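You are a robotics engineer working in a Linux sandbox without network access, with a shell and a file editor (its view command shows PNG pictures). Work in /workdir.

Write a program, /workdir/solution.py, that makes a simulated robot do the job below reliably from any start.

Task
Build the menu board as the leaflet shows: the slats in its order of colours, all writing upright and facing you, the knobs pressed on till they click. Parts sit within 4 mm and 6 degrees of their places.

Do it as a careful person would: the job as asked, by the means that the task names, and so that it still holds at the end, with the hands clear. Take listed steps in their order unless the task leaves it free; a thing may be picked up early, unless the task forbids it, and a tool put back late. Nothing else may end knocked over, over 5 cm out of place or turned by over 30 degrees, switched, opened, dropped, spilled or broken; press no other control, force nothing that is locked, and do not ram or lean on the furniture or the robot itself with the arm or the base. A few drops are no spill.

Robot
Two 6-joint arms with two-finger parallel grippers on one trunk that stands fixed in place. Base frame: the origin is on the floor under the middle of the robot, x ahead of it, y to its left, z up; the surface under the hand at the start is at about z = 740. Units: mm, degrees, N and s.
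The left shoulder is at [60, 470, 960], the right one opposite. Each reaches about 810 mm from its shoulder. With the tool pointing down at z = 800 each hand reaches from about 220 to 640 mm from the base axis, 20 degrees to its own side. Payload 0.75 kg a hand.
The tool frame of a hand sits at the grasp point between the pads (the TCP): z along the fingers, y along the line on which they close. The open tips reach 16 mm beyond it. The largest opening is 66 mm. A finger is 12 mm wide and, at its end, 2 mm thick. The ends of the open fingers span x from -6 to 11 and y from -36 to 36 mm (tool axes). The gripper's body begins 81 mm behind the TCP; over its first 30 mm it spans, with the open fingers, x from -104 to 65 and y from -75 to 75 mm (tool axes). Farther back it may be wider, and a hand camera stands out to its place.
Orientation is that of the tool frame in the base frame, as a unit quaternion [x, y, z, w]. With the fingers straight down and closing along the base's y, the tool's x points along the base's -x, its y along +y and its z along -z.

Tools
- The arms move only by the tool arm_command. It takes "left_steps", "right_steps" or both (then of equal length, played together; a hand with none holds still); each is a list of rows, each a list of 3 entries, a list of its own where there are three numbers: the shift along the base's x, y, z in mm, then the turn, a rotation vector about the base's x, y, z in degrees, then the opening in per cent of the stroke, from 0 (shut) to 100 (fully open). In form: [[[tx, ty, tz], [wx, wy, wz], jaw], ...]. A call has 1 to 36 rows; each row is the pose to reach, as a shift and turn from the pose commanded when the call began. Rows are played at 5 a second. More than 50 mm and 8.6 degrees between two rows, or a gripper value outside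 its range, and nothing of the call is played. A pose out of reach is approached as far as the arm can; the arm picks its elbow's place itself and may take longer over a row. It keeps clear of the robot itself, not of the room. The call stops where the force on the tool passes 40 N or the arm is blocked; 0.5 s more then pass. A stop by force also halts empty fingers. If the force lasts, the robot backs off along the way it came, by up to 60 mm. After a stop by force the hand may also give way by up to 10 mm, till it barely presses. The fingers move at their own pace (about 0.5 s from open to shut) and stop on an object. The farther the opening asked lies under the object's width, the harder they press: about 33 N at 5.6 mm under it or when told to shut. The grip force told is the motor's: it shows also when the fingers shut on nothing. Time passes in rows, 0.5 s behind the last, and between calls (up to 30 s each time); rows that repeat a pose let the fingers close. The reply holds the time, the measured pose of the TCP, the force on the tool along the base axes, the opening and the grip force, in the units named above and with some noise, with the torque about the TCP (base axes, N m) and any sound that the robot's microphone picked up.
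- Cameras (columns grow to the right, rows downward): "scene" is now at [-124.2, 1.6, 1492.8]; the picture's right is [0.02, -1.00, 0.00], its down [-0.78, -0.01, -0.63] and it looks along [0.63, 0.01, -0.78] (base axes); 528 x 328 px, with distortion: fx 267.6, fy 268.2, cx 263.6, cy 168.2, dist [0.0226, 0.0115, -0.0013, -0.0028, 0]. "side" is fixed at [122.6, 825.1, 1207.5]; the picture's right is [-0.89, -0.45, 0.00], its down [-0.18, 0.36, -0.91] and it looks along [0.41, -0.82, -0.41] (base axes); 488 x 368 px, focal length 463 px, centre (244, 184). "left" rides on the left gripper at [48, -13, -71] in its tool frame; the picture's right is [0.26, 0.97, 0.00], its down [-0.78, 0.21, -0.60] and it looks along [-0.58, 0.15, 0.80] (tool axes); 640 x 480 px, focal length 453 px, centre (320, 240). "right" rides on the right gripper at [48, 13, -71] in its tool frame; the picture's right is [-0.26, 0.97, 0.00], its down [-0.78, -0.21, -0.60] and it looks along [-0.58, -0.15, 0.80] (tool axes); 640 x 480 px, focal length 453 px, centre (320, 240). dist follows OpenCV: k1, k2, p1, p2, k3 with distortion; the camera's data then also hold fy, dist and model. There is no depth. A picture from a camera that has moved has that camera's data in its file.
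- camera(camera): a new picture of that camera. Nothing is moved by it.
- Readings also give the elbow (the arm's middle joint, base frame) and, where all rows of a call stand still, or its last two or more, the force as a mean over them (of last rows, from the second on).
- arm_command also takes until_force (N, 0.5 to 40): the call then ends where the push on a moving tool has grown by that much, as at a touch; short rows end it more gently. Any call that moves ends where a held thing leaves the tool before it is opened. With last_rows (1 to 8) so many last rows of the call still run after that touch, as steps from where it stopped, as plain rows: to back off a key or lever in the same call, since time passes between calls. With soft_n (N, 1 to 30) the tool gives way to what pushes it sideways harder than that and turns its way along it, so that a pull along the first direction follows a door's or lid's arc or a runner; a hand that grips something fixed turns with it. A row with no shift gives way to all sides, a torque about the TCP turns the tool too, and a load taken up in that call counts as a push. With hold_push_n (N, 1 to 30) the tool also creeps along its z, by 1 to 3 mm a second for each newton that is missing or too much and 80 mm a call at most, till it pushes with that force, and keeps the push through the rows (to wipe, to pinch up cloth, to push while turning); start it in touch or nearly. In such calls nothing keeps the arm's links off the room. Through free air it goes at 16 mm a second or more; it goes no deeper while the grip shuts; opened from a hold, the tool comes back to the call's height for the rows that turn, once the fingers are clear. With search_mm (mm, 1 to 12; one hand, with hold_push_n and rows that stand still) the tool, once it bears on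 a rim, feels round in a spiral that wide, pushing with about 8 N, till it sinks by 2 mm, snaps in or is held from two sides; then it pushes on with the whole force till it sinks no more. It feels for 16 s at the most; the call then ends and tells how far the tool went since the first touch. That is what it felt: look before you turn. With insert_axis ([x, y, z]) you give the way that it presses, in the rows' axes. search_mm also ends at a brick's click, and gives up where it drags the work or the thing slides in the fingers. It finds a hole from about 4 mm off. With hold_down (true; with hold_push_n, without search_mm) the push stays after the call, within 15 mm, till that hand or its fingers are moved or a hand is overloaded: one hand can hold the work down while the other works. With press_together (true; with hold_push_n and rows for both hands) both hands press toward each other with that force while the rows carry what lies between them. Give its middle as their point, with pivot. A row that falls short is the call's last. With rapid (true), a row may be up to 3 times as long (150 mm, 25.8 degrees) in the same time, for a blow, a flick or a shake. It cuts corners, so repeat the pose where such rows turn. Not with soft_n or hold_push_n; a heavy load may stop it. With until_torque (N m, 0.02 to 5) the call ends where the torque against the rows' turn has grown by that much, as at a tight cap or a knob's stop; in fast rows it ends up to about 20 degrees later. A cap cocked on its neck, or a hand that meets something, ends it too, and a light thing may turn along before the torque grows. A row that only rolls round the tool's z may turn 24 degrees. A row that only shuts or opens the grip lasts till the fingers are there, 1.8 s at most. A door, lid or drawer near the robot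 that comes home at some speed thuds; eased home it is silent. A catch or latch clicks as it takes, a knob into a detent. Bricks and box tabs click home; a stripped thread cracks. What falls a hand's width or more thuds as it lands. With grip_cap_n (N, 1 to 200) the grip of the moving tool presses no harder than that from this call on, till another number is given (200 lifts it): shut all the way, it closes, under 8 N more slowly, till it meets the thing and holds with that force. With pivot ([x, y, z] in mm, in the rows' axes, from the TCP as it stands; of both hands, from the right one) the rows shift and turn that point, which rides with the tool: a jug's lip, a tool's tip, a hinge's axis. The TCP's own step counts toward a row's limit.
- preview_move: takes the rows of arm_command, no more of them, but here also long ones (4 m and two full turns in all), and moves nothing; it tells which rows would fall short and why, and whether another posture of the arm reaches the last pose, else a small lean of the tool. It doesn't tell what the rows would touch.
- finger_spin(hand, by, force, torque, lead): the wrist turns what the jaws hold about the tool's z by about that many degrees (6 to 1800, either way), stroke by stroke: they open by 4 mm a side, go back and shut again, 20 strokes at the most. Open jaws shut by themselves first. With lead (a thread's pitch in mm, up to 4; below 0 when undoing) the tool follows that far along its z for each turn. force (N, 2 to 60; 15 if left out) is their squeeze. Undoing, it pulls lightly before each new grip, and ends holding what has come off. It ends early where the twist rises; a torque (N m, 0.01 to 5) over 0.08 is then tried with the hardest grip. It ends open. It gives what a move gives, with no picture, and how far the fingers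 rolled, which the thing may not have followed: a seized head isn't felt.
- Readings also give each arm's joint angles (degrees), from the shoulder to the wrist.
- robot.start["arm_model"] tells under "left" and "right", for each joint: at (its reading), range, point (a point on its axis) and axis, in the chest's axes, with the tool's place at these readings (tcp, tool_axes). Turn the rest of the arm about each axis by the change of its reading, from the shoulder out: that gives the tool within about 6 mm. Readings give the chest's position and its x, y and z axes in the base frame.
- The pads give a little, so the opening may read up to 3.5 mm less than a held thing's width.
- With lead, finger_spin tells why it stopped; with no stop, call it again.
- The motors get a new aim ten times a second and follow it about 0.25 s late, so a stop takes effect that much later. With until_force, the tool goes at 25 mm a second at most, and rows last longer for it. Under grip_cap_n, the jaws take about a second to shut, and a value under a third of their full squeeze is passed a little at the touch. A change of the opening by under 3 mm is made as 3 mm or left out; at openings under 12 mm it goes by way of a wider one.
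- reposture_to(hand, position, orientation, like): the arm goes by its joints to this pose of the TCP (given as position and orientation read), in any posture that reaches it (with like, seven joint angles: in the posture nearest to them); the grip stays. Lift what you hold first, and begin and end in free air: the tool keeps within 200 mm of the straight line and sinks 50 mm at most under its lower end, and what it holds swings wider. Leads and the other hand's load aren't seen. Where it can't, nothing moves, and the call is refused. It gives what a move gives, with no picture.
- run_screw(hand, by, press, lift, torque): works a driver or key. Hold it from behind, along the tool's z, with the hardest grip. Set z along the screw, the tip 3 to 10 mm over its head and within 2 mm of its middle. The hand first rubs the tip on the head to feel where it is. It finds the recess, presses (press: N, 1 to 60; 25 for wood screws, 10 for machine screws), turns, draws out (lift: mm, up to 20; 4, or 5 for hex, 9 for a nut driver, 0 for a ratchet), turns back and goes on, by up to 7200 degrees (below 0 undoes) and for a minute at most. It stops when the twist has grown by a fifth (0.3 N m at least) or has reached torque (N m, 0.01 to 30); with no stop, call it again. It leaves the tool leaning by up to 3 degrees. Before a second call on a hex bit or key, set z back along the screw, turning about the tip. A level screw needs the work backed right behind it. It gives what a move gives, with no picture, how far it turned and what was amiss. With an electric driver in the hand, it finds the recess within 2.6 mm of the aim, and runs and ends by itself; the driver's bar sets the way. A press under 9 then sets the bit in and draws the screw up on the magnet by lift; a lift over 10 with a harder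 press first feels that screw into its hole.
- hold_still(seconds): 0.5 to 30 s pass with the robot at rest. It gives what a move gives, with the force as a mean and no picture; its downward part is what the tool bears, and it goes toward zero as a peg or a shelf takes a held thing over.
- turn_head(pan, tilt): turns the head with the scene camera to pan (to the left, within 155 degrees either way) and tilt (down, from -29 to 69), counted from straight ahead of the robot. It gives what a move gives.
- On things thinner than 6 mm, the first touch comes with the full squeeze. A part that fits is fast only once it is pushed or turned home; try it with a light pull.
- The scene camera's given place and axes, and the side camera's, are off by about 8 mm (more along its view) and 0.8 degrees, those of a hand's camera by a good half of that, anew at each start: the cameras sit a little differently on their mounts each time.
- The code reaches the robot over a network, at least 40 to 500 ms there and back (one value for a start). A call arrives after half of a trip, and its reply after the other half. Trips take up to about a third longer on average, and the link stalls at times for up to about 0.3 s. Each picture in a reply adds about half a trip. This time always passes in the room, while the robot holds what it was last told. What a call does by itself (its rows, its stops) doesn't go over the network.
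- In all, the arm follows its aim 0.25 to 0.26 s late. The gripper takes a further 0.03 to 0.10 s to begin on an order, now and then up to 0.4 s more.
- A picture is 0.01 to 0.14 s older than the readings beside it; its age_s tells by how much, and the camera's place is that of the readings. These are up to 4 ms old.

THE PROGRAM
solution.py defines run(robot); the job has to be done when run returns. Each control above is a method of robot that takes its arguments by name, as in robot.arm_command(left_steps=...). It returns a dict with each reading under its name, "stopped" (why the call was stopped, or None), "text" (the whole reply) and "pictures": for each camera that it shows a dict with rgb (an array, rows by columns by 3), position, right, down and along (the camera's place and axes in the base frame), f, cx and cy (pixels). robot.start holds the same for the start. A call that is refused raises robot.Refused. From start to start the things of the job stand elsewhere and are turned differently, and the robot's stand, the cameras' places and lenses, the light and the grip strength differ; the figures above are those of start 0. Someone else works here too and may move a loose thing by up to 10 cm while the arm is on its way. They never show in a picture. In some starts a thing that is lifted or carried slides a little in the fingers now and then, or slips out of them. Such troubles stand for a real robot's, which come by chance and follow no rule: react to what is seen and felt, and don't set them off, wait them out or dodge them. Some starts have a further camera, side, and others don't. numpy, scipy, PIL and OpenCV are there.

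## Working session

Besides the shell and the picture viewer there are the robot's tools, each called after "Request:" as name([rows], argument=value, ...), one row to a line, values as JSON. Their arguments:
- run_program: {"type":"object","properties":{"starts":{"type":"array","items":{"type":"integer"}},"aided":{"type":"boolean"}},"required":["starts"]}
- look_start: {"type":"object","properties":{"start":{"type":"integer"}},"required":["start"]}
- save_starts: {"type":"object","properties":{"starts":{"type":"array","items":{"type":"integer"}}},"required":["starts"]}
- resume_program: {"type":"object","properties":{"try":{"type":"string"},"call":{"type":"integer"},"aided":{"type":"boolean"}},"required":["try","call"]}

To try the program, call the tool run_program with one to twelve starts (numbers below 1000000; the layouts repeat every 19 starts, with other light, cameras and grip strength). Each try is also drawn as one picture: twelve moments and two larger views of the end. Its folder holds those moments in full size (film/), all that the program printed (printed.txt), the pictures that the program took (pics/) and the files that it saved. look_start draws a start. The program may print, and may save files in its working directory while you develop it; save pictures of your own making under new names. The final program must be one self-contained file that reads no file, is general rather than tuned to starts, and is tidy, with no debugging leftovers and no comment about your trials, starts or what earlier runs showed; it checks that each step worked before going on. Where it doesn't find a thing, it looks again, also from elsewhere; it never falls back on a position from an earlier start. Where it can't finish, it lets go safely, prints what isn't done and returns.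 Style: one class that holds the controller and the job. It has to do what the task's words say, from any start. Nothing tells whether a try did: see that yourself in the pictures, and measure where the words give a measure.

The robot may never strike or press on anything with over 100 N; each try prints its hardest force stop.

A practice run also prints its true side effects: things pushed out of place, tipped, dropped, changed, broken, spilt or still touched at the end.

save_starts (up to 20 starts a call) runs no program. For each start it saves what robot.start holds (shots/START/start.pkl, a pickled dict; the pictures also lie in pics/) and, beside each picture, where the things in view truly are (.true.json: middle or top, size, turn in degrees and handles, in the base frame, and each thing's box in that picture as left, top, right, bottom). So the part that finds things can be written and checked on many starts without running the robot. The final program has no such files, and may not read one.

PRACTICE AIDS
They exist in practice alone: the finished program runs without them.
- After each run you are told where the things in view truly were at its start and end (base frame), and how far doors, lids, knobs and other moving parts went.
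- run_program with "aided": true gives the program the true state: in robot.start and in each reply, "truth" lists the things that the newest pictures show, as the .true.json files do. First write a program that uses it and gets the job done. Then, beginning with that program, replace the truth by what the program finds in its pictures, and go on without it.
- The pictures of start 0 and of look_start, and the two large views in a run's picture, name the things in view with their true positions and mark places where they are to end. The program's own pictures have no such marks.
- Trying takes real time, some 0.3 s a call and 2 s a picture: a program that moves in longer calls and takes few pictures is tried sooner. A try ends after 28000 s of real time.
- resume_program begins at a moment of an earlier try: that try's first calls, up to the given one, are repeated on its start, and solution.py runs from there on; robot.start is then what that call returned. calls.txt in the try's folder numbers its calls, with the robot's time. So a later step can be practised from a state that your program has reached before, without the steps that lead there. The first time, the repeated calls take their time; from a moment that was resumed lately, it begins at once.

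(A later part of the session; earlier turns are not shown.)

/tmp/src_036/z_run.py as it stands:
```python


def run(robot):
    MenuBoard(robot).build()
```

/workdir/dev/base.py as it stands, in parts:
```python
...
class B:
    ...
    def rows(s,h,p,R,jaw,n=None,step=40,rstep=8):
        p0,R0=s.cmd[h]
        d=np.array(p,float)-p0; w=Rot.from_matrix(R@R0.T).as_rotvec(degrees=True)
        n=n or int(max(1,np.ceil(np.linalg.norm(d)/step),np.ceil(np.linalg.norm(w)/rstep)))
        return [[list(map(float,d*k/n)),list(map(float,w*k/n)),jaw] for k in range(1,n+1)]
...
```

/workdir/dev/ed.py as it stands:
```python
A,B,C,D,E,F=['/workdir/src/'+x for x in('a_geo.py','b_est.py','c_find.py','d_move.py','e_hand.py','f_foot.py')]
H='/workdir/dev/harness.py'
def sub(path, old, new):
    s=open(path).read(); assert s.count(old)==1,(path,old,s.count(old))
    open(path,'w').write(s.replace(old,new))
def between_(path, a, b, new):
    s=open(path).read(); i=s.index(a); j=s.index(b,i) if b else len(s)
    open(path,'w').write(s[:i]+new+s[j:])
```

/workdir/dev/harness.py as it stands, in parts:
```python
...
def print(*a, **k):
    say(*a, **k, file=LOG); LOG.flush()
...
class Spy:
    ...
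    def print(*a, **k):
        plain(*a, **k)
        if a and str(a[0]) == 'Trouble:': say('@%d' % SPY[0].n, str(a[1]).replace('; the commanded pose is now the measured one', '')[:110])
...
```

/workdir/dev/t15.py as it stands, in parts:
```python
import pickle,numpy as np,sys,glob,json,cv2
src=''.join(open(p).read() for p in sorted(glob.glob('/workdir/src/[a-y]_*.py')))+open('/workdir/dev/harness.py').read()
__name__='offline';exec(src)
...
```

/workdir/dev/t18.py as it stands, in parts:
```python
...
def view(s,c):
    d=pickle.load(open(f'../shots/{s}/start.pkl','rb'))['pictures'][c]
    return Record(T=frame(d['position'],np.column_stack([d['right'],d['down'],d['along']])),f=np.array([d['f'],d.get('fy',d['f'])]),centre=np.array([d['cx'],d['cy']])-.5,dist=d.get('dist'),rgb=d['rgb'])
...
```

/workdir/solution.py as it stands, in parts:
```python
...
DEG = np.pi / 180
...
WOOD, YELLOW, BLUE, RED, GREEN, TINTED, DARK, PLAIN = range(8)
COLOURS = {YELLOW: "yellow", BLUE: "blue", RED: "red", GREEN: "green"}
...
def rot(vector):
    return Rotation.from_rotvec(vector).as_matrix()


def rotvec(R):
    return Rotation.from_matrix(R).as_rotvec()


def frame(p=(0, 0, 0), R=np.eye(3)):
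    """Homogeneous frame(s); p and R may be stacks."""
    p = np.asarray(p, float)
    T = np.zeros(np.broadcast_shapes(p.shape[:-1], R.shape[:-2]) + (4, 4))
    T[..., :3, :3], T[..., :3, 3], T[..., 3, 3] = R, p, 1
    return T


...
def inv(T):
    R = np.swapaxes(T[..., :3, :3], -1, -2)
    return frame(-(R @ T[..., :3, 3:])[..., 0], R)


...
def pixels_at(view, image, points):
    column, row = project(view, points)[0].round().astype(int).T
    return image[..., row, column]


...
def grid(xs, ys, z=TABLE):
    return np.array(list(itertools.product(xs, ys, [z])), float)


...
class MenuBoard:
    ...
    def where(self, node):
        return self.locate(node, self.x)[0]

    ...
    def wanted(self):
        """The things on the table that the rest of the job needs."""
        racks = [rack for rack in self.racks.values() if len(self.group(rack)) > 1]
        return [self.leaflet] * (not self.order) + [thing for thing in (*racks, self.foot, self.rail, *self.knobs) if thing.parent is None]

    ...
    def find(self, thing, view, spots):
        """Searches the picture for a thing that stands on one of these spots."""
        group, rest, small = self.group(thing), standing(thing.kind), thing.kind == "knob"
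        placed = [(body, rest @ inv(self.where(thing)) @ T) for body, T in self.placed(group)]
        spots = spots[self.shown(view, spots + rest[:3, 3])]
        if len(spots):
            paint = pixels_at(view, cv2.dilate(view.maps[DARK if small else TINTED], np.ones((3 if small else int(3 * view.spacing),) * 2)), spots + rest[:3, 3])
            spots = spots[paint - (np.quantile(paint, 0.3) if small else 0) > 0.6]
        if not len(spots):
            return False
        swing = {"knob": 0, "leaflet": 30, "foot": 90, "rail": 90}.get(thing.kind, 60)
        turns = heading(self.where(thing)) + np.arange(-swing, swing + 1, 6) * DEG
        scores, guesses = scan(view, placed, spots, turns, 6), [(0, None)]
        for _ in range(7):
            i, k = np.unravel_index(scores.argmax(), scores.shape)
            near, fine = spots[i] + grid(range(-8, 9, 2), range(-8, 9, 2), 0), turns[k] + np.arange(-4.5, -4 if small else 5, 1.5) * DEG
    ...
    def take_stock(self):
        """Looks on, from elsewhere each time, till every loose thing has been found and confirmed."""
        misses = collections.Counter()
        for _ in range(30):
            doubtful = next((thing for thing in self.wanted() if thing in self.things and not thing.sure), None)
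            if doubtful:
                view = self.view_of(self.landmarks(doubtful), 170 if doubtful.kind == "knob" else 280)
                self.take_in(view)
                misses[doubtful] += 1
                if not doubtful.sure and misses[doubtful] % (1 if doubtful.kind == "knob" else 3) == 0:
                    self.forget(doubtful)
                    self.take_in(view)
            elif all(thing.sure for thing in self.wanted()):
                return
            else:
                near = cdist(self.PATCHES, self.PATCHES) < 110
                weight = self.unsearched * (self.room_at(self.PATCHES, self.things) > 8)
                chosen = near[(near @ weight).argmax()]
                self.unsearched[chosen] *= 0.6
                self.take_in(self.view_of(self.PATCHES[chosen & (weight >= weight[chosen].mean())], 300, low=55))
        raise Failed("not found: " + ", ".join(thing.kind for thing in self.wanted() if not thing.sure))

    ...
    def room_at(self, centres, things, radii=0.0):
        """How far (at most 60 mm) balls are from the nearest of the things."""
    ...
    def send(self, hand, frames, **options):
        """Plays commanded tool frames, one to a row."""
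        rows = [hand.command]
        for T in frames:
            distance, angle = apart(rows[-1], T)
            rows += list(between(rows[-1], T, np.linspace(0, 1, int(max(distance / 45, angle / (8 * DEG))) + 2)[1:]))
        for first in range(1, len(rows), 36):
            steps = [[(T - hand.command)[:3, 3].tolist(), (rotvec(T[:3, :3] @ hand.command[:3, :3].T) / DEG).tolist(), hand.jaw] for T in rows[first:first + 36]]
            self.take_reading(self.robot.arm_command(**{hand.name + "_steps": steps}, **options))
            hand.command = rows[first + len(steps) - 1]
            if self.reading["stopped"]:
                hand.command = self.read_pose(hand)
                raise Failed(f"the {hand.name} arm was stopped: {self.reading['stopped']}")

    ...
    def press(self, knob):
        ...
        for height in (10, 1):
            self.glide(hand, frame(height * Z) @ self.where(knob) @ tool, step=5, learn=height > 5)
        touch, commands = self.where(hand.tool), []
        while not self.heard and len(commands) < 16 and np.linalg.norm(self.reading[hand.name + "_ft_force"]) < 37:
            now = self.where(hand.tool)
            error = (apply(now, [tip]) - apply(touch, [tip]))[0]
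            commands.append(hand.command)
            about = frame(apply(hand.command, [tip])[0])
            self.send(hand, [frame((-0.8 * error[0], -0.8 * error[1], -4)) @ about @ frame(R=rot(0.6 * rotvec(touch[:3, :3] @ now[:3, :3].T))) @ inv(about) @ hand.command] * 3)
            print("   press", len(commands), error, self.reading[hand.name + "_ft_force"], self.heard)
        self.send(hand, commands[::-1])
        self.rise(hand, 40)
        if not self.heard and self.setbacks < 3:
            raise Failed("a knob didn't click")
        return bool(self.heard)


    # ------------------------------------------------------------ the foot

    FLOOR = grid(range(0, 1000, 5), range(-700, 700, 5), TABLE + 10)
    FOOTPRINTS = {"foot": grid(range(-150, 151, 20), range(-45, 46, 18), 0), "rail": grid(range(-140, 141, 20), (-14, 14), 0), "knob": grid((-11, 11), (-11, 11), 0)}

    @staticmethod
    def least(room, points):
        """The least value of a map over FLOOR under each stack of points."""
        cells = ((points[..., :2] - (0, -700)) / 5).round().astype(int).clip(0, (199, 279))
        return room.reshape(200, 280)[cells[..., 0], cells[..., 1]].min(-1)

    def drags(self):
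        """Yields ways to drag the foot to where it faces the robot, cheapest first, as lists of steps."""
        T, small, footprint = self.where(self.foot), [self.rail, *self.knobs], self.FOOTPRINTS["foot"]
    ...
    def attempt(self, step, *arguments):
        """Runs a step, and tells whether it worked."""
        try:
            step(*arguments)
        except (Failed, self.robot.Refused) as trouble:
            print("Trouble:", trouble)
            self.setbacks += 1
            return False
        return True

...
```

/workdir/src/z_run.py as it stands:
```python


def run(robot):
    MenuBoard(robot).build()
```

```bash
cd /workdir; cat runs/038_start57/log.txt | cut -c1-200 | head -50
```

```text
  way 34 [431.58  10.18 -90.  ] strokes 1 [] []
DRAG foot call 97 t 205
   drag [ 535.63   42.37 -180.  ] [535.6  42.7 754.9] yaw -177.9 tilt 0.5 [-3.5, -7.7, 0.8]
   drag [ 462.85   25.55 -165.  ] [456.3  26.7 754.8] yaw -165.2 tilt 0.6 [1.6, 6.2, -1.8]
   drag [ 431.37  -16.53 -135.  ] [421.2 -12.8 755. ] yaw -133.8 tilt 0.4 [-0.1, 5.0, -2.5]
   drag [ 487.51   34.12 -120.  ] [486.   28.1 754.7] yaw -119.2 tilt 0.6 [-3.5, -5.7, -1.1]
   drag [ 511.55  109.4  -135.  ] [524.7  93.2 754.9] yaw -135.0 tilt 0.5 [7.7, 2.8, -1.4]
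   drag [ 436.27   85.36 -150.  ] [442.8  77.2 754.9] yaw -149.7 tilt 0.5 [4.0, 5.7, -2.5]
   drag [ 385.62   29.22 -135.  ] [382.9  28.  755. ] yaw -133.9 tilt 0.5 [2.8, 4.5, -2.6]
   drag [431.58  10.18 -90.  ] [431.7   4.2 754.7] yaw -89.1 tilt 0.5 [-4.3, -3.6, -1.0]
   est [431.1   1.9 755. ] yaw -88.9 tilt 0.0 true [430.  -5. 755.] yaw -89 tilt 0 | foot [431.1   1.9 755. ] yaw -88.9 tilt 0.0 true [430.  -5. 755.] yaw -89 tilt 0
    look 137 scene !post rack:19/34 !post:9/16
  way 1 [431.28   1.87 -88.92] strokes 0 [] []
FIT post call 137 t 289 right cost 18 low 0 grip [ 9.6  0.  30.1] yaw 180.0 tilt 130.0
    look 144 right !price rack:56/104
      inch right post at [-0.44  0.26  6.54] want [ 0.29 -0.17 -2.2 ] got [ 0.13 -0.01 -1.39] dcmd [-0.21 -0.38  0.45  0.23 -0.47 -0.3 ] dq [-0.   -0.08  0.48  0.3  -0.43 -0.37] lag [ 0.13 -0.74 -0.1 
      inch right post at [-0.32  0.25  5.14] want [ 0.21 -0.17 -2.2 ] got [ 0.16 -0.43 -0.29] dcmd [ 0.    0.    0.45  0.27 -0.44 -0.38] dq [ 0.01  0.08 -0.2  -0.3   0.12  0.34] lag [-0.08 -1.04 -0.14
      inch right post at [-0.16 -0.17  4.85] want [ 0.1   0.11 -2.2 ] got [-0.13  1.11 -0.15] dcmd [ 0.    0.    0.49  0.39 -0.48 -0.52] dq [-0.   -0.12  0.45  0.55 -0.52 -0.25] lag [-0.1  -1.13  0.51
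      inch right post at [-0.29  0.93  4.7 ] want [ 0.19 -0.61 -2.2 ] got [ 0.58 -0.55 -2.93] dcmd [ 0.    0.    0.39  0.15 -0.27 -0.52] dq [-0.02  0.04  0.49  0.28 -0.43 -0.69] lag [-0.09 -1.01  0.54
      inch right post at [0.29 0.39 1.77] want [-0.19 -0.25 -2.2 ] got [-0.06  0.18 -1.5 ] dcmd [ 0.    0.    0.44  0.33 -0.33 -0.55] dq [ 0.02 -0.03  0.4   0.33 -0.35 -0.51] lag [-0.07 -1.05  0.45  0
      inch right post at [0.23 0.57 0.27] want [-0.15 -0.37 -2.2 ] got [ 0.34  0.88 -1.07] dcmd [ 0.    0.    0.43  0.28 -0.31 -0.5 ] dq [-0.   -0.11  0.62  0.67 -0.64 -0.8 ] lag [-0.09 -1.02  0.49  0
      inch right post at [ 0.57  1.44 -0.8 ] want [-0.37 -0.94 -2.2 ] got [-1.25 -0.79 -4.28] dcmd [ 0.    0.    0.35  0.09 -0.14 -0.32] dq [ 0.1   0.07  0.57  0.16 -0.36 -0.53] lag [-0.09 -0.91  0.3 
   feel 164 True steps 7 [0. 0.] [-0.65 -0.67 -5.08] [1.9, 4.2, 1.3]
   est [427.4 126.4 843.1] yaw -88.6 tilt 0.1 true [428. 118. 857.] yaw -89 tilt 0 | foot [430.4   2.3 755.3] yaw -88.6 tilt 0.1 true [430.  -5. 755.] yaw -89 tilt 0
```

```bash
cd /workdir; top -bn1 | head -12; grep -H "SLID" runs/03[2-7]*/log.txt | sed 's/runs.//; s/.log.txt//' | cut -c1-130
```

```text
top - 00:02:19 up 19:45,  0 users,  load average: 0.04, 0.06, 0.05
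Tasks: 81 total, 1 running, 80 sleep, 0 d-sleep, 0 stopped, 0 zombie
%Cpu(s):  0.0 us,  2.4 sy,  0.0 ni, 95.2 id,  0.0 wa,  0.0 hi,  2.4 si,  0.0 st 
MiB Mem :   3984.7 total,   3619.7 free,    370.2 used,    237.5 buff/cache     
MiB Swap:      0.0 total,      0.0 free,      0.0 used.   3614.5 avail Mem 

  PID USER      PR  NI    VIRT    RES    SHR S  %CPU  %MEM     TIME+ COMMAND
    1 root      10 -10   66088  13996   9968 S   5.0   0.3   4:31.54 process_a+
    2 root      20   0       0      0      0 S   0.0   0.0   0:00.02 kthreadd
    3 root      20   0       0      0      0 S   0.0   0.0   0:00.00 pool_work+
    4 root       0 -20       0      0      0 I   0.0   0.0   0:00.00 kworker/R+
    5 root       0 -20       0      0      0 I   0.0   0.0   0:00.00 kworker/R+
032_start34:   SLID 198 rail [ 1.42  0.56 -2.08] [ 0.68  0.28 -1.5 ] gap 27.3
032_start34:   SLID 724 rail [-0.3   0.03  3.21] [-0.02  0.1   0.11] gap 27.3
032_start39:   SLID 308 dish [-0.32 -0.08  0.79] [-0.05 -2.2  -0.21] gap 5.0
032_start41:   SLID 232 post [-1.04  0.04 25.15] [-0.07 -0.25  0.19] gap 23.0
032_start41:   SLID 279 dish [-0.13 -0.07  1.13] [-0.12 -2.22 -0.1 ] gap 4.8
032_start41:   SLID 423 dish [-0.38 -0.24  1.86] [-0.13 -0.45  0.01] gap 4.8
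035_start46:   SLID 119 post [0.18 0.05 2.2 ] [0.04 0.25 0.11] gap 22.7
035_start46:   SLID 479 rail [ 2.66  0.38 -1.65] [-0.89 -1.31  0.86] gap 27.5
035_start50:   SLID 172 post [ 1.    0.08 -1.2 ] [ 0.   -0.11 -0.39] gap 22.9
035_start50:   SLID 175 post [-1.55  0.1   1.71] [ 0.15 -0.06 -0.2 ] gap 22.9
035_start51:   SLID 535 rail [ 0.45  0.07 -0.56] [ 0.02 -9.97  0.01] gap 27.6
036_start52:   SLID 81 post [-16.06   0.1   11.02] [ 0.04  1.42 -0.07] gap 22.8
036_start52:   SLID 170 post [ 1.55  0.05 -0.46] [-0.26  0.42 -0.01] gap 22.8
036_start52:   SLID 389 price [ 1.9  -0.04 -0.63] [-0.16  0.05  0.06] gap 4.8
036_start53:   SLID 321 knob [-0.03  0.09  1.67] [-0.29 -0.61 -0.01] gap 21.1
036_start53:   SLID 1494 knob [-1.7  -0.02 -0.35] [0.03 0.39 0.02] gap 21.1
036_start58:   SLID 157 post [-1.07  0.01  1.1 ] [-0.08  0.51 -0.02] gap 22.9
036_start58:   SLID 189 post [ 1.31 -0.04 -0.92] [-0.31  0.37  0.11] gap 22.9
036_start58:   SLID 603 rail [-0.27  0.1  -0.27] [-0.06 -4.45  0.16] gap 27.4
036_start59:   SLID 113 rail [-0.01 -0.03  1.93] [ 0.01  0.19 -0.02] gap 27.4
036_start59:   SLID 240 post [-1.18  0.33  6.69] [-0.03  1.11  0.29] gap 22.9
036_start59:   SLID 427 price [-1.07  0.12  1.52] [ 0.14 -0.46  0.07] gap 4.8
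036_start60:   SLID 172 post [-8.8  -0.06 23.31] [0.47 0.18 0.26] gap 22.9
036_start60:   SLID 392 dish [-0.35 -0.06  1.61] [-0.2  -0.94 -0.02] gap 4.8
```

```bash
cd /workdir; cat > /tmp/p3.py <<'F'
exec(open('/workdir/dev/ed.py').read())
sub(C,'''                near = cdist(self.PATCHES, self.PATCHES) < 110
                weight = self.unsearched * (self.room_at(self.PATCHES, self.things) > 8)
''','''                near = cdist(self.PATCHES, self.PATCHES) < 110
                likely = cdist(self.PATCHES, [self.where(thing)[:3, 3] for thing in self.wanted() if not thing.sure]).min(1) < 120
                weight = self.unsearched * (self.room_at(self.PATCHES, self.things) > 8) * np.where(likely, 300, 1)
''')
sub(C,'''till every loose thing has been found and confirmed."""''','''till every loose thing has been found and confirmed; a lost one first near where it was."""''')
sub(F,'''except (Failed, self.robot.Refused) as trouble''','''except (Failed, ValueError, self.robot.Refused) as trouble''')
F
python3 /tmp/p3.py; cat > dev/build.py <<'F'
import sys,glob,re
parts=sorted(glob.glob('/workdir/src/[a-y]_*.py'))
s=''.join(open(p).read() for p in parts)
if len(sys.argv)>1: s+=open('/workdir/dev/harness.py').read()+open(sys.argv[1]).read()
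else:
    s=re.sub(r'(?m)^ +print\("(GUESS|COLOURS|ORDER| +GONE| +press| +drag| +way)".*\n','',s)+open('/workdir/src/z_run.py').read()
compile(s,'solution.py','exec')
open('/workdir/solution.py','w').write(s)
print(len(s.split('\n')),'lines')
F
python3 dev/build.py; grep -n "print(" solution.py; grep -n "#" solution.py | cut -c1-220; python3 -m pyflakes solution.py 2>&1 | head; awk '{ if (length($0)>160) print NR": "length($0) }' solution.py
```

```text
1676 lines
1653:            print("Trouble:", trouble)
1671:        print("Not done: " + "; ".join(undone) if undone else "The menu board is built.")
26:PADS, TIPS = (3.0, 0.0, 10.0), (3.6, 0.0, 17.5)  # the middle of the pads and of the fingertips in the tool frame
28:HOVER = collections.defaultdict(lambda: 55, post=85)  # from how high a hand comes down on a thing
30:BANDS = [[(x, -0.1, z - 0.16 * (x + 213)) for x in range(-228, -197, 3)] for z in (-8.2, 0.8, 9.8, 18.8)]  # the slats in the leaflet's last drawing
31:RIM = {"post": 15, "dish": 144, "price": 144, "rail": 181, "knob": 181}  # where a part first meets its seat, over the foot's middle
43:# ---------------------------------------------------------------- frames
104:# ---------------------------------------------------------------- shapes
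176:    if kind == "knob":  # leant the other way, the camera would look along the knob, whose flank then mirrors the table
181:        blind = (np.abs(np.arctan2(45 - x, 81 + z) - 36 * DEG) > 22 * DEG).all(1)  # no hole in the camera's view
243:# ---------------------------------------------------------------- pictures
423:# ---------------------------------------------------------------- arms
429:SWEEP = np.array([520, 480, 380, 220, 220, 110])  # mm that the gripper goes per radian of each joint
491:    # ------------------------------------------------------------ estimates
576:    # ------------------------------------------------------------ seeing
662:                trusted = (good >= 10) & (good >= 0.6 * count) & ~slid  # a thing moved along itself still fits with its long edges
687:    # ------------------------------------------------------------ finding
892:        self.front = min(apply(self.where(thing), corners_of(thing.solids))[:, 0].min() for thing in self.things)  # the table reaches at least this near
893:    # ------------------------------------------------------------ planning
937:        blind = len(hand.visited) < 2 or any(post not in self.things for post in self.posts)  # then it keeps above the tallest part
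1016:    # ------------------------------------------------------------ moving
1098:    # ------------------------------------------------------------ handling
1166:            if height == 11 or len(self.expected_edges(view, self.group(thing.parent or thing), self.x).owner) > 25:  # a leaning hand sees it late
1365:    # ------------------------------------------------------------ the foot
1410:                    if not (pinch.skew and step.before):  # a skewed pinch only serves to get at a foot that lies far off
1464:    # ------------------------------------------------------------ the job
python3.13: No module named pyflakes
731: 161
1032: 161
1357: 176
1368: 165
```

```bash
cd /workdir/dev; (timeout 560 python3 t27.py /tmp/a.png 0 1 2 3 4 5 6 7 8 > /tmp/l1.txt 2>&1 &); timeout 560 python3 t27.py /tmp/b.png 9 11 12 13 14 16 17 18 > /tmp/l2.txt 2>&1; sleep 15; cat /tmp/l1.txt /tmp/l2.txt | grep -v "  way" | cut -c1-100
```

```text
LAYOUT 0 front 299
   aside rail left cost 0 [470. 465. 753.] yaw 0.0 tilt 0.0 [ 3.  0. 12.] yaw 180.0 tilt 180.0
   aside knob right cost 0 [ 455. -420.  753.] yaw 0.0 tilt 0.0 [ 3.  0. 13.] yaw 180.0 tilt 180.0
   drag right skew 0 20 [ 433.47    4.2  -135.  ]
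   drag left skew 0 3 [385.87  23.89 -90.  ]
   time 53
LAYOUT 1 front 222
   drag right skew 0 1 [ 485.53   -8.95 -105.  ]
   aside knob left cost 0 [365. 225. 753.] yaw 0.0 tilt 0.0 [ 3.  0. 13.] yaw 180.0 tilt 180.0
   aside knob right cost 0 [ 275. -135.  753.] yaw 0.0 tilt 0.0 [ 0.  3. 13.] yaw -90.0 tilt 180.0
   drag left skew 0 4 [421.79   7.7  -60.  ]
   drag right skew 0 2 [391.88  -0.13 -90.  ]
   time 48
LAYOUT 2 front 269
   aside knob right cost 0 [ 440. -330.  753.] yaw 0.0 tilt 0.0 [ 0.  3. 13.] yaw -90.0 tilt 180.0
   aside knob left cost 13 [455. 450. 753.] yaw 45.0 tilt 0.0 [-2.1 -1.2 13.2] yaw -150.0 tilt 150.0
   aside knob right cost 0 [ 365. -390.  753.] yaw 45.0 tilt 0.0 [ 3.  0. 13.] yaw 180.0 tilt 180.0
   drag right skew 0 18 [468.09 -61.48 -45.  ]
   drag right skew 0 6 [396.38 -11.64 -90.  ]
   time 85
LAYOUT 3 front 269
   aside rail left cost 0 [455. 480. 753.] yaw 0.0 tilt 0.0 [ 3.  0. 12.] yaw 180.0 tilt 180.0
   drag left skew 0 12 [454.    24.21 -60.  ]
   drag right skew 0 2 [423.17  15.48 -90.  ]
   time 28
LAYOUT 4 front 290
   aside rail right cost 0 [ 470. -465.  753.] yaw 0.0 tilt 0.0 [ 3.  0. 12.] yaw 180.0 tilt 180.0
   aside knob right cost 0 [ 395. -270.  753.] yaw 0.0 tilt 0.0 [ 0.  3. 13.] yaw -90.0 tilt 180.0
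   drag left skew 0 10 [416.91  13.53 195.  ]
   drag right skew 0 2 [ 434.13  -14.7  -135.  ]
   drag right skew 0 1 [ 416.57  -33.95 -135.98]
   drag right skew 0 2 [ 413.19  -63.2  -120.  ]
   drag left skew 0 5 [417.8   10.71 -90.  ]
   time 82
LAYOUT 5 front 208
   aside rail right cost 0 [ 455. -420.  753.] yaw 0.0 tilt 0.0 [ 3.  0. 12.] yaw 180.0 tilt 180.0
   drag left skew 0 14 [414.12  31.6  180.  ]
   drag right skew 0 3 [ 434.38  -13.8  -135.  ]
   drag left skew 0 3 [388.03   2.89 -90.  ]
   time 48
LAYOUT 6 front 248
   drag left skew 0 12 [441.51  -6.5  -90.  ]
   time 11
LAYOUT 7 front 278
   aside rail left cost 0 [455. 465. 753.] yaw 0.0 tilt 0.0 [ 3.  0. 12.] yaw 180.0 tilt 180.0
   drag right skew 0 19 [404.56 -17.64   0.  ]
   drag left skew 0 5 [416.1   49.78 -60.  ]
   drag right skew 0 2 [381.31  39.5  -90.  ]
   time 50
LAYOUT 8 front 317
   drag right skew 0 7 [427.04  19.91 -90.  ]
   time 9
LAYOUT 9 front 238
   aside rail left cost 0 [455. 405. 753.] yaw 0.0 tilt 0.0 [ 3.  0. 12.] yaw 180.0 tilt 180.0
   aside knob right cost 0 [ 485. -465.  753.] yaw 0.0 tilt 0.0 [ 0.  3. 13.] yaw -90.0 tilt 180.0
   drag right skew 0 21 [423.75 -27.87 -45.  ]
   drag right skew 0 4 [370.2  -21.32 -90.  ]
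   time 95
LAYOUT 11 front 211
   drag right skew 0 2 [453.91  15.83 -90.  ]
   time 12
LAYOUT 12 front 230
   aside rail left cost 40 [455. 420. 753.] yaw 165.0 tilt 0.0 [-3.  0. 12.] yaw -0.0 tilt 180.0
   drag right skew 0 13 [427.58 -39.37 -30.  ]
   drag right skew 0 6 [363.82 -23.73 -90.  ]
   time 41
LAYOUT 13 front 239
   drag right skew 0 2 [ 482.71   59.27 -135.  ]
   drag left skew 0 4 [418.46  78.46 -75.  ]
   drag right skew 0 2 [408.36  52.71 -90.  ]
   time 34
LAYOUT 14 front 201
   drag left skew 0 1 [437.95   1.38 -90.  ]
   time 9
LAYOUT 16 front 276
   aside rail left cost 0 [455. 450. 753.] yaw 0.0 tilt 0.0 [ 3.  0. 12.] yaw 180.0 tilt 180.0
   drag left skew 0 13 [383.49  65.66 -45.  ]
   drag right skew 0 6 [318.39  12.09 -90.  ]
   time 35
LAYOUT 17 front 290
   aside rail left cost 0 [455. 480. 753.] yaw 0.0 tilt 0.0 [ 3.  0. 12.] yaw 180.0 tilt 180.0
   aside knob right cost 0 [ 455. -420.  753.] yaw 0.0 tilt 0.0 [ 3.  0. 13.] yaw 180.0 tilt 180.0
   aside knob right cost 1 [ 410. -480.  753.] yaw 45.0 tilt 0.0 [ 3.  0. 13.] yaw 180.0 tilt 180.0
   drag left skew 0 15 [410.28  16.75 210.  ]
   drag left skew 0 8 [365.8    2.42 -90.  ]
   time 141
LAYOUT 18 front 241
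   aside rail left cost 0 [455. 465. 753.] yaw 0.0 tilt 0.0 [ 3.  0. 12.] yaw 180.0 tilt 180.0
   aside knob right cost 0 [ 410. -480.  753.] yaw 0.0 tilt 0.0 [-0. -3. 13.] yaw 90.0 tilt 180.0
   drag right skew 0 14 [397.54   3.41 -30.  ]
   drag right skew 0 5 [340.94  -3.21 -90.  ]
   time 70
```

```bash
cd /workdir; cat > /tmp/p4.py <<'F'
exec(open('/workdir/dev/ed.py').read())
sub(C,'''            paint = pixels_at(view, cv2.dilate(view.maps[DARK if small else TINTED], np.ones((3 if small else int(3 * view.spacing),) * 2)), spots + rest[:3, 3])
''','''            widened = cv2.dilate(view.maps[DARK if small else TINTED], np.ones((3 if small else int(3 * view.spacing),) * 2))
            paint = pixels_at(view, widened, spots + rest[:3, 3])
''')
sub(D,'''            steps = [[(T - hand.command)[:3, 3].tolist(), (rotvec(T[:3, :3] @ hand.command[:3, :3].T) / DEG).tolist(), hand.jaw] for T in rows[first:first + 36]]
''','''            steps = [[(T - hand.command)[:3, 3].tolist(), (rotvec(T[:3, :3] @ hand.command[:3, :3].T) / DEG).tolist(), hand.jaw]
                     for T in rows[first:first + 36]]
''')
sub(E,'''            self.send(hand, [frame((-0.8 * error[0], -0.8 * error[1], -4)) @ about @ frame(R=rot(0.6 * rotvec(touch[:3, :3] @ now[:3, :3].T))) @ inv(about) @ hand.command] * 3)
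''','''            righted = about @ frame(R=rot(0.6 * rotvec(touch[:3, :3] @ now[:3, :3].T))) @ inv(about) @ hand.command
            self.send(hand, [frame((-0.8 * error[0], -0.8 * error[1], -4)) @ righted] * 3)
''')
sub(F,'''    FOOTPRINTS = {"foot": grid(range(-150, 151, 20), range(-45, 46, 18), 0), "rail": grid(range(-140, 141, 20), (-14, 14), 0), "knob": grid((-11, 11), (-11, 11), 0)}
''','''    FOOTPRINTS = {"foot": grid(range(-150, 151, 20), range(-45, 46, 18), 0), "rail": grid(range(-140, 141, 20), (-14, 14), 0),
                  "knob": grid((-11, 11), (-11, 11), 0)}
''')
s=open(D).read()
if not s.startswith('\n'): open(D,'w').write('\n'+s)
s=open(B).read(); open(B,'w').write(s.rstrip('\n')+'\n')
F
python3 /tmp/p4.py; python3 dev/build.py; grep -n -B3 -A2 "# -----" solution.py | cut -c1-100 | sed -n 1,120p; python3 - <<'F'
import ast,re
s=open('/workdir/solution.py').read();t=ast.parse(s)
names=[n.name for n in ast.walk(t) if isinstance(n,ast.FunctionDef)]+[x.id for n in t.body if isinstance(n,ast.Assign) for x in ast.walk(n.targets[0]) if isinstance(x,ast.Name)]
print('unused',[n for n in names if len(re.findall(r'\b'+n+r'\b',s))<2])
F
```

```text
1680 lines
40-    """A step did not work."""
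41-
42-
43:# ---------------------------------------------------------------- frames
44-
45-def rot(vector):
--
101-    return np.r_[np.broadcast_to(shift, 3), np.broadcast_to(degrees, 3) * DEG]
102-
103-
104:# ---------------------------------------------------------------- shapes
105-
106-def solid(points, paint):
--
240-    return np.concatenate([centres, np.broadcast_to(balls[:, 3:], centres.shape[:-1] + (1,))], -
241-
242-
243:# ---------------------------------------------------------------- pictures
244-
245-def camera_frame(data):
--
420-    return np.where((broad[each, best] > 0.4) & (np.linalg.norm(change, axis=1) > 8), offset, np
421-
422-
423:# ---------------------------------------------------------------- arms
424-
425-UPPER_ARM, FOREARM, HAND = 305.9, 300.0, 199.8
--
488-        self.order = self.front = None
489-        self.fitted, self.pressed, self.shifted, self.setbacks = [], {}, collections.Counter(), 
490-
491:    # ------------------------------------------------------------ estimates
492-
493-    def node(self, kind, parent, pose, sigma, **more):
--
573-        self.loosen(hand.tool, self.WANDER * np.sqrt(1 - keep ** 2))
574-        hand.q = q
575-
576:    # ------------------------------------------------------------ seeing
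577-
578-    def picture(self, hand=None):
--
683-                self.match(view, [thing])
684-        return view
685-
686:    # ------------------------------------------------------------ finding
687-
688-    def make_things(self):
--
891-        self.take_stock()
892-        self.front = min(apply(self.where(thing), corners_of(thing.solids))[:, 0].min() for thin
893-
894:    # ------------------------------------------------------------ planning
895-
896-    def other(self, hand):
--
1014-            shown[k] &= (cast(eye, points - eye, placed)[0] > 1 - 25 / far[k]) & ~behind_balls(
1015-        return q[sorted((k for k in best if shown[k].any()), key=lambda k: cost[k] - 2 * shown[
1016-
1017:    # ------------------------------------------------------------ moving
1018-
1019-    def take_reading(self, reply):
--
1097-        self.send(hand, [hand.command] * 4, **options)
1098-
1099-
1100:    # ------------------------------------------------------------ handling
1101-
1102-    def look(self, hand=None):
--
1365-        return bool(self.heard)
1366-
1367-
1368:    # ------------------------------------------------------------ the foot
1369-
1370-    FLOOR = grid(range(0, 1000, 5), range(-700, 700, 5), TABLE + 10)
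--
1465-        self.lay_flat(self.foot)
1466-        self.sight(self.foot, hand)
1467-
1468:    # ------------------------------------------------------------ the job
1469-
1470-    def steps(self):
unused ['run', '__init__']
```

```bash
cd /workdir; sed -i "s|^compile(s|s=s.replace('\\\\n\\\\n\\\\n    # ---','\\\\n\\\\n    # ---')\ncompile(s|" dev/build.py; cat dev/build.py; python3 dev/build.py; cp solution.py /workdir/dev/solution_v1.py
```

```text
import sys,glob,re
parts=sorted(glob.glob('/workdir/src/[a-y]_*.py'))
s=''.join(open(p).read() for p in parts)
if len(sys.argv)>1: s+=open('/workdir/dev/harness.py').read()+open(sys.argv[1]).read()
else:
    s=re.sub(r'(?m)^ +print\("(GUESS|COLOURS|ORDER| +GONE| +press| +drag| +way)".*\n','',s)+open('/workdir/src/z_run.py').read()
s=s.replace('\n\n\n    # ---','\n\n    # ---')
compile(s,'solution.py','exec')
open('/workdir/solution.py','w').write(s)
print(len(s.split('\n')),'lines')
1678 lines
```

Request:
run_program(starts=[61,62,63,64,65,66])

```text
start 61: the program ran to its end; ended at 1385 s after 823 calls; force stops 1, the hardest at 41 N; side effects: none; picture: runs/039_start61/film.png
truly, at the start (base frame, mm): menu board foot middle [530.0, 4.0, 755.0], turned 131.0 degrees; grooved post middle [381.0, -363.0, 839.0], turned -89.0 degrees; grooved post middle [461.0, -361.0, 839.0], turned -89.0 degrees; grooved post middle [541.0, -359.0, 839.0], turned -89.0 degrees; dish slat middle [528.0, 301.0, 761.0], turned -72.0 degrees; dish slat middle [414.0, 265.0, 761.0], turned -72.0 degrees; dish slat middle [586.0, 319.0, 761.0], turned -72.0 degrees; dish slat middle [471.0, 283.0, 761.0], turned -72.0 degrees; price slat middle [508.0, -208.0, 761.0], turned -101.0 degrees; price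 slat middle [626.0, -232.0, 761.0], turned -101.0 degrees; price slat middle [449.0, -196.0, 761.0], turned -101.0 degrees; price slat middle [567.0, -220.0, 761.0], turned -101.0 degrees; top rail middle [360.0, -36.0, 753.0], turned -88.0 degrees; post knob middle [311.0, -5.0, 753.0], turned 109.0 degrees; post knob middle [326.0, -233.0, 753.0], turned 139.0 degrees; post knob middle [302.0, -379.0, 753.0], turned -46.0 degrees
truly, at the end (base frame, mm): menu board foot middle [376.0, 14.0, 755.0], turned -89.0 degrees; grooved post middle [374.0, 138.0, 843.0], turned -89.0 degrees; grooved post middle [377.0, -31.0, 843.0], turned -89.0 degrees; grooved post middle [379.0, -109.0, 843.0], turned -89.0 degrees; dish slat middle [375.0, 54.0, 786.0], turned -89.0 degrees; dish slat middle [375.0, 54.0, 818.0], turned -89.0 degrees; dish slat middle [375.0, 54.0, 849.0], turned -89.0 degrees; dish slat middle [375.0, 54.0, 881.0], turned -89.0 degrees; price slat middle [378.0, -70.0, 786.0], turned -89.0 degrees; price slat middle [378.0, -70.0, 818.0], turned -90.0 degrees; price slat middle [378.0, -70.0, 849.0], turned -89.0 degrees; price slat middle [378.0, -70.0, 881.0], turned -89.0 degrees; top rail middle [376.0, 14.0, 912.0], turned -89.0 degrees; post knob middle [379.0, -109.0, 938.0], turned 118.0 degrees; post knob middle [377.0, -31.0, 938.0], turned 144.0 degrees; post knob middle [374.0, 138.0, 938.0], turned 94.0 degrees
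Trouble: the right arm can't reach
Trouble: the right arm was stopped: stopped in row 9 (right hand): the force on the tool passed its limit at 41 N (the readings are from after the stop); the commanded pose is now the measured one
The menu board is built.

start 62: the program ran to its end; ended at 1652 s after 839 calls; force stops 0; side effects: none; picture: runs/039_start62/film.png
truly, at the start (base frame, mm): menu board foot middle [464.0, 28.0, 755.0], turned 65.0 degrees; grooved post middle [416.0, -303.0, 839.0], turned -95.0 degrees; grooved post middle [495.0, -310.0, 839.0], turned -95.0 degrees; grooved post middle [575.0, -317.0, 839.0], turned -95.0 degrees; dish slat middle [405.0, 341.0, 761.0], turned -97.0 degrees; dish slat middle [286.0, 355.0, 761.0], turned -97.0 degrees; dish slat middle [465.0, 334.0, 761.0], turned -97.0 degrees; dish slat middle [346.0, 348.0, 761.0], turned -97.0 degrees; price slat middle [347.0, -215.0, 761.0], turned -90.0 degrees; price slat middle [467.0, -215.0, 761.0], turned -90.0 degrees; price slat middle [287.0, -215.0, 761.0], turned -90.0 degrees; price slat middle [407.0, -215.0, 761.0], turned -90.0 degrees; top rail middle [308.0, -25.0, 753.0], turned -97.0 degrees; post knob middle [217.0, -47.0, 753.0], turned -7.0 degrees; post knob middle [230.0, -334.0, 753.0], turned -104.0 degrees; post knob middle [241.0, -155.0, 753.0], turned 72.0 degrees
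truly, at the end (base frame, mm): menu board foot middle [401.0, 13.0, 755.0], turned -88.0 degrees; grooved post middle [398.0, 137.0, 843.0], turned -88.0 degrees; grooved post middle [402.0, -32.0, 843.0], turned -89.0 degrees; grooved post middle [404.0, -111.0, 843.0], turned -88.0 degrees; dish slat middle [400.0, 53.0, 786.0], turned -89.0 degrees; dish slat middle [400.0, 52.0, 818.0], turned -88.0 degrees; dish slat middle [400.0, 52.0, 849.0], turned -88.0 degrees; dish slat middle [400.0, 53.0, 881.0], turned -88.0 degrees; price slat middle [403.0, -71.0, 786.0], turned -88.0 degrees; price slat middle [403.0, -71.0, 818.0], turned -88.0 degrees; price slat middle [404.0, -71.0, 849.0], turned -89.0 degrees; price slat middle [403.0, -71.0, 881.0], turned -88.0 degrees; top rail middle [402.0, 13.0, 912.0], turned -88.0 degrees; post knob middle [398.0, 137.0, 938.0], turned 41.0 degrees; post knob middle [405.0, -111.0, 938.0], turned 37.0 degrees; post knob middle [402.0, -32.0, 938.0], turned -58.0 degrees
The menu board is built.

start 63: the program ran to its end; ended at 1040 s after 725 calls; force stops 0; side effects: none; picture: runs/039_start63/film.png
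truly, at the start (base frame, mm): menu board foot middle [494.0, -25.0, 755.0], turned -111.0 degrees; grooved post middle [390.0, -386.0, 839.0], turned -79.0 degrees; grooved post middle [469.0, -371.0, 839.0], turned -79.0 degrees; grooved post middle [548.0, -356.0, 839.0], turned -79.0 degrees; dish slat middle [491.0, 314.0, 761.0], turned -70.0 degrees; dish slat middle [378.0, 274.0, 761.0], turned -70.0 degrees; dish slat middle [548.0, 334.0, 761.0], turned -70.0 degrees; dish slat middle [435.0, 294.0, 761.0], turned -70.0 degrees; price slat middle [449.0, -240.0, 761.0], turned -96.0 degrees; price slat middle [569.0, -253.0, 761.0], turned -96.0 degrees; price slat middle [390.0, -234.0, 761.0], turned -96.0 degrees; price slat middle [509.0, -246.0, 761.0], turned -96.0 degrees; top rail middle [296.0, 46.0, 753.0], turned -94.0 degrees; post knob middle [358.0, 64.0, 753.0], turned 108.0 degrees; post knob middle [302.0, -346.0, 753.0], turned -172.0 degrees; post knob middle [261.0, -364.0, 753.0], turned -101.0 degrees
truly, at the end (base frame, mm): menu board foot middle [431.0, -15.0, 755.0], turned -91.0 degrees; grooved post middle [433.0, 109.0, 843.0], turned -90.0 degrees; grooved post middle [431.0, -60.0, 843.0], turned -90.0 degrees; grooved post middle [430.0, -139.0, 843.0], turned -91.0 degrees; dish slat middle [432.0, 24.0, 786.0], turned -91.0 degrees; dish slat middle [432.0, 24.0, 818.0], turned -91.0 degrees; dish slat middle [432.0, 24.0, 849.0], turned -91.0 degrees; dish slat middle [432.0, 25.0, 881.0], turned -91.0 degrees; price slat middle [431.0, -99.0, 786.0], turned -91.0 degrees; price slat middle [431.0, -99.0, 818.0], turned -91.0 degrees; price slat middle [430.0, -99.0, 849.0], turned -91.0 degrees; price slat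 middle [430.0, -99.0, 881.0], turned -91.0 degrees; top rail middle [431.0, -15.0, 912.0], turned -91.0 degrees; post knob middle [433.0, 109.0, 938.0], turned 117.0 degrees; post knob middle [431.0, -60.0, 938.0], turned 53.0 degrees; post knob middle [430.0, -140.0, 938.0], turned 36.0 degrees
The menu board is built.

start 64: the program ran to its end; ended at 887 s after 424 calls; force stops 0; side effects: none; picture: runs/039_start64/film.png
truly, at the start (base frame, mm): menu board foot middle [547.0, 38.0, 755.0], turned 65.0 degrees; grooved post middle [444.0, -302.0, 839.0], turned -89.0 degrees; grooved post middle [524.0, -301.0, 839.0], turned -89.0 degrees; grooved post middle [604.0, -300.0, 839.0], turned -89.0 degrees; dish slat middle [494.0, 315.0, 761.0], turned -84.0 degrees; dish slat middle [375.0, 304.0, 761.0], turned -84.0 degrees; dish slat middle [554.0, 321.0, 761.0], turned -84.0 degrees; dish slat middle [435.0, 310.0, 761.0], turned -84.0 degrees; price slat middle [466.0, -188.0, 761.0], turned -99.0 degrees; price slat middle [585.0, -207.0, 761.0], turned -99.0 degrees; price slat middle [407.0, -179.0, 761.0], turned -99.0 degrees; price slat middle [525.0, -198.0, 761.0], turned -99.0 degrees; top rail middle [296.0, 161.0, 753.0], turned -92.0 degrees; post knob middle [443.0, -419.0, 753.0], turned 178.0 degrees; post knob middle [360.0, -339.0, 753.0], turned 23.0 degrees; post knob middle [341.0, -404.0, 753.0], turned -64.0 degrees
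truly, at the end (base frame, mm): menu board foot middle [383.0, 23.0, 755.0], turned -91.0 degrees; grooved post middle [384.0, 147.0, 843.0], turned -91.0 degrees; grooved post middle [382.0, -22.0, 843.0], turned -91.0 degrees; grooved post middle [382.0, -101.0, 843.0], turned -91.0 degrees; dish slat middle [458.0, 197.0, 751.0], turned -98.0 degrees; dish slat middle [375.0, 304.0, 761.0], turned -84.0 degrees; dish slat middle [554.0, 321.0, 761.0], turned -84.0 degrees; dish slat middle [434.0, 310.0, 761.0], turned -85.0 degrees; price slat middle [466.0, -188.0, 761.0], turned -99.0 degrees; price slat middle [585.0, -207.0, 761.0], turned -99.0 degrees; price slat middle [407.0, -179.0, 761.0], turned -99.0 degrees; price slat middle [525.0, -198.0, 761.0], turned -99.0 degrees; top rail middle [453.0, 461.0, 753.0], turned 0.0 degrees; post knob middle [443.0, -419.0, 753.0], turned 178.0 degrees; post knob middle [360.0, -339.0, 753.0], turned 23.0 degrees; post knob middle [341.0, -404.0, 753.0], turned -64.0 degrees
Trouble: the left arm was stopped: stopped in row 5 (left hand): the held thing left the tool; the commanded pose is now the measured one
Trouble: the left arm was stopped: stopped in row 5 (left hand): the held thing left the tool; the commanded pose is now the measured one
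Trouble: the dish isn't where it was
Trouble: the dish isn't where it was
Trouble: the dish isn't where it was
Trouble: the dish isn't where it was
Trouble: the dish isn't where it was
Trouble: the dish isn't where it was
Trouble: the dish isn't where it was
Not done: 4 x dish not fitted; 4 x price not fitted; 1 x rail not fitted; 3 x knob not fitted

start 65: the program ran to its end; ended at 1277 s after 702 calls; force stops 0; side effects: none; picture: runs/039_start65/film.png
truly, at the start (base frame, mm): menu board foot middle [480.0, -44.0, 755.0], turned -70.0 degrees; grooved post middle [495.0, -397.0, 839.0], turned -79.0 degrees; grooved post middle [574.0, -382.0, 839.0], turned -79.0 degrees; grooved post middle [652.0, -367.0, 839.0], turned -79.0 degrees; dish slat middle [611.0, 309.0, 761.0], turned -66.0 degrees; dish slat middle [501.0, 260.0, 761.0], turned -66.0 degrees; dish slat middle [666.0, 333.0, 761.0], turned -66.0 degrees; dish slat middle [556.0, 284.0, 761.0], turned -66.0 degrees; price slat middle [431.0, -255.0, 761.0], turned -89.0 degrees; price slat middle [551.0, -254.0, 761.0], turned -89.0 degrees; price slat middle [371.0, -256.0, 761.0], turned -89.0 degrees; price slat middle [491.0, -254.0, 761.0], turned -89.0 degrees; top rail middle [336.0, -18.0, 753.0], turned 88.0 degrees; post knob middle [345.0, -346.0, 753.0], turned -127.0 degrees; post knob middle [367.0, -392.0, 753.0], turned -92.0 degrees; post knob middle [403.0, -488.0, 753.0], turned -1.0 degrees
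truly, at the end (base frame, mm): menu board foot middle [405.0, 27.0, 755.0], turned -89.0 degrees; grooved post middle [402.0, 151.0, 843.0], turned -89.0 degrees; grooved post middle [406.0, -17.0, 843.0], turned 91.0 degrees; grooved post middle [407.0, -97.0, 843.0], turned -89.0 degrees; dish slat middle [404.0, 66.0, 786.0], turned -89.0 degrees; dish slat middle [404.0, 67.0, 818.0], turned -89.0 degrees; dish slat middle [404.0, 67.0, 849.0], turned -89.0 degrees; dish slat middle [404.0, 67.0, 881.0], turned -89.0 degrees; price slat middle [406.0, -57.0, 786.0], turned -89.0 degrees; price slat middle [407.0, -57.0, 818.0], turned -89.0 degrees; price slat middle [407.0, -57.0, 849.0], turned -89.0 degrees; price slat middle [407.0, -57.0, 881.0], turned -89.0 degrees; top rail middle [405.0, 27.0, 912.0], turned -89.0 degrees; post knob middle [406.0, -17.0, 938.0], turned 14.0 degrees; post knob middle [407.0, -97.0, 938.0], turned -85.0 degrees; post knob middle [402.0, 151.0, 938.0], turned 144.0 degrees
The menu board is built.

start 66: the program ran to its end; ended at 856 s after 510 calls; force stops 0; side effects: none; picture: runs/039_start66/film.png
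truly, at the start (base frame, mm): menu board foot middle [491.0, -12.0, 755.0], turned 48.0 degrees; grooved post middle [283.0, -385.0, 839.0], turned -86.0 degrees; grooved post middle [363.0, -379.0, 839.0], turned -86.0 degrees; grooved post middle [443.0, -374.0, 839.0], turned -86.0 degrees; dish slat middle [432.0, 247.0, 761.0], turned -80.0 degrees; dish slat middle [314.0, 226.0, 761.0], turned -80.0 degrees; dish slat middle [491.0, 258.0, 761.0], turned -80.0 degrees; dish slat middle [373.0, 236.0, 761.0], turned -80.0 degrees; price slat middle [359.0, -251.0, 761.0], turned -79.0 degrees; price slat middle [477.0, -228.0, 761.0], turned -79.0 degrees; price slat middle [300.0, -263.0, 761.0], turned -79.0 degrees; price slat middle [418.0, -240.0, 761.0], turned -79.0 degrees; top rail middle [317.0, -40.0, 753.0], turned -90.0 degrees; post knob middle [255.0, -68.0, 753.0], turned 125.0 degrees; post knob middle [607.0, -304.0, 753.0], turned -96.0 degrees; post knob middle [420.0, -466.0, 753.0], turned -2.0 degrees
truly, at the end (base frame, mm): menu board foot middle [341.0, -30.0, 755.0], turned -90.0 degrees; grooved post middle [340.0, -154.0, 843.0], turned -90.0 degrees; grooved post middle [342.0, 94.0, 843.0], turned -90.0 degrees; grooved post middle [341.0, -74.0, 843.0], turned -91.0 degrees; dish slat middle [341.0, 10.0, 786.0], turned -90.0 degrees; dish slat middle [342.0, 10.0, 818.0], turned -90.0 degrees; dish slat middle [471.0, 19.0, 743.0], turned -141.0 degrees; dish slat middle [372.0, 236.0, 761.0], turned -79.0 degrees; price slat middle [340.0, -115.0, 786.0], turned -90.0 degrees; price slat middle [341.0, -115.0, 818.0], turned -91.0 degrees; price slat middle [295.0, -265.0, 761.0], turned -79.0 degrees; price slat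 middle [413.0, -242.0, 761.0], turned -79.0 degrees; top rail middle [455.0, 408.0, 753.0], turned 0.0 degrees; post knob middle [255.0, -68.0, 753.0], turned 125.0 degrees; post knob middle [607.0, -304.0, 753.0], turned -96.0 degrees; post knob middle [420.0, -466.0, 753.0], turned -2.0 degrees
Trouble: the left arm was stopped: stopped in row 15 (left hand): the held thing left the tool; the commanded pose is now the measured one
Trouble: the dish isn't where it was
Trouble: the dish isn't where it was
Trouble: the dish isn't where it was
Trouble: the dish isn't where it was
Trouble: the dish isn't where it was
Trouble: the dish isn't where it was
Trouble: the dish isn't where it was
Not done: 2 x dish not fitted; 2 x price not fitted; 1 x rail not fitted; 3 x knob not fitted
```

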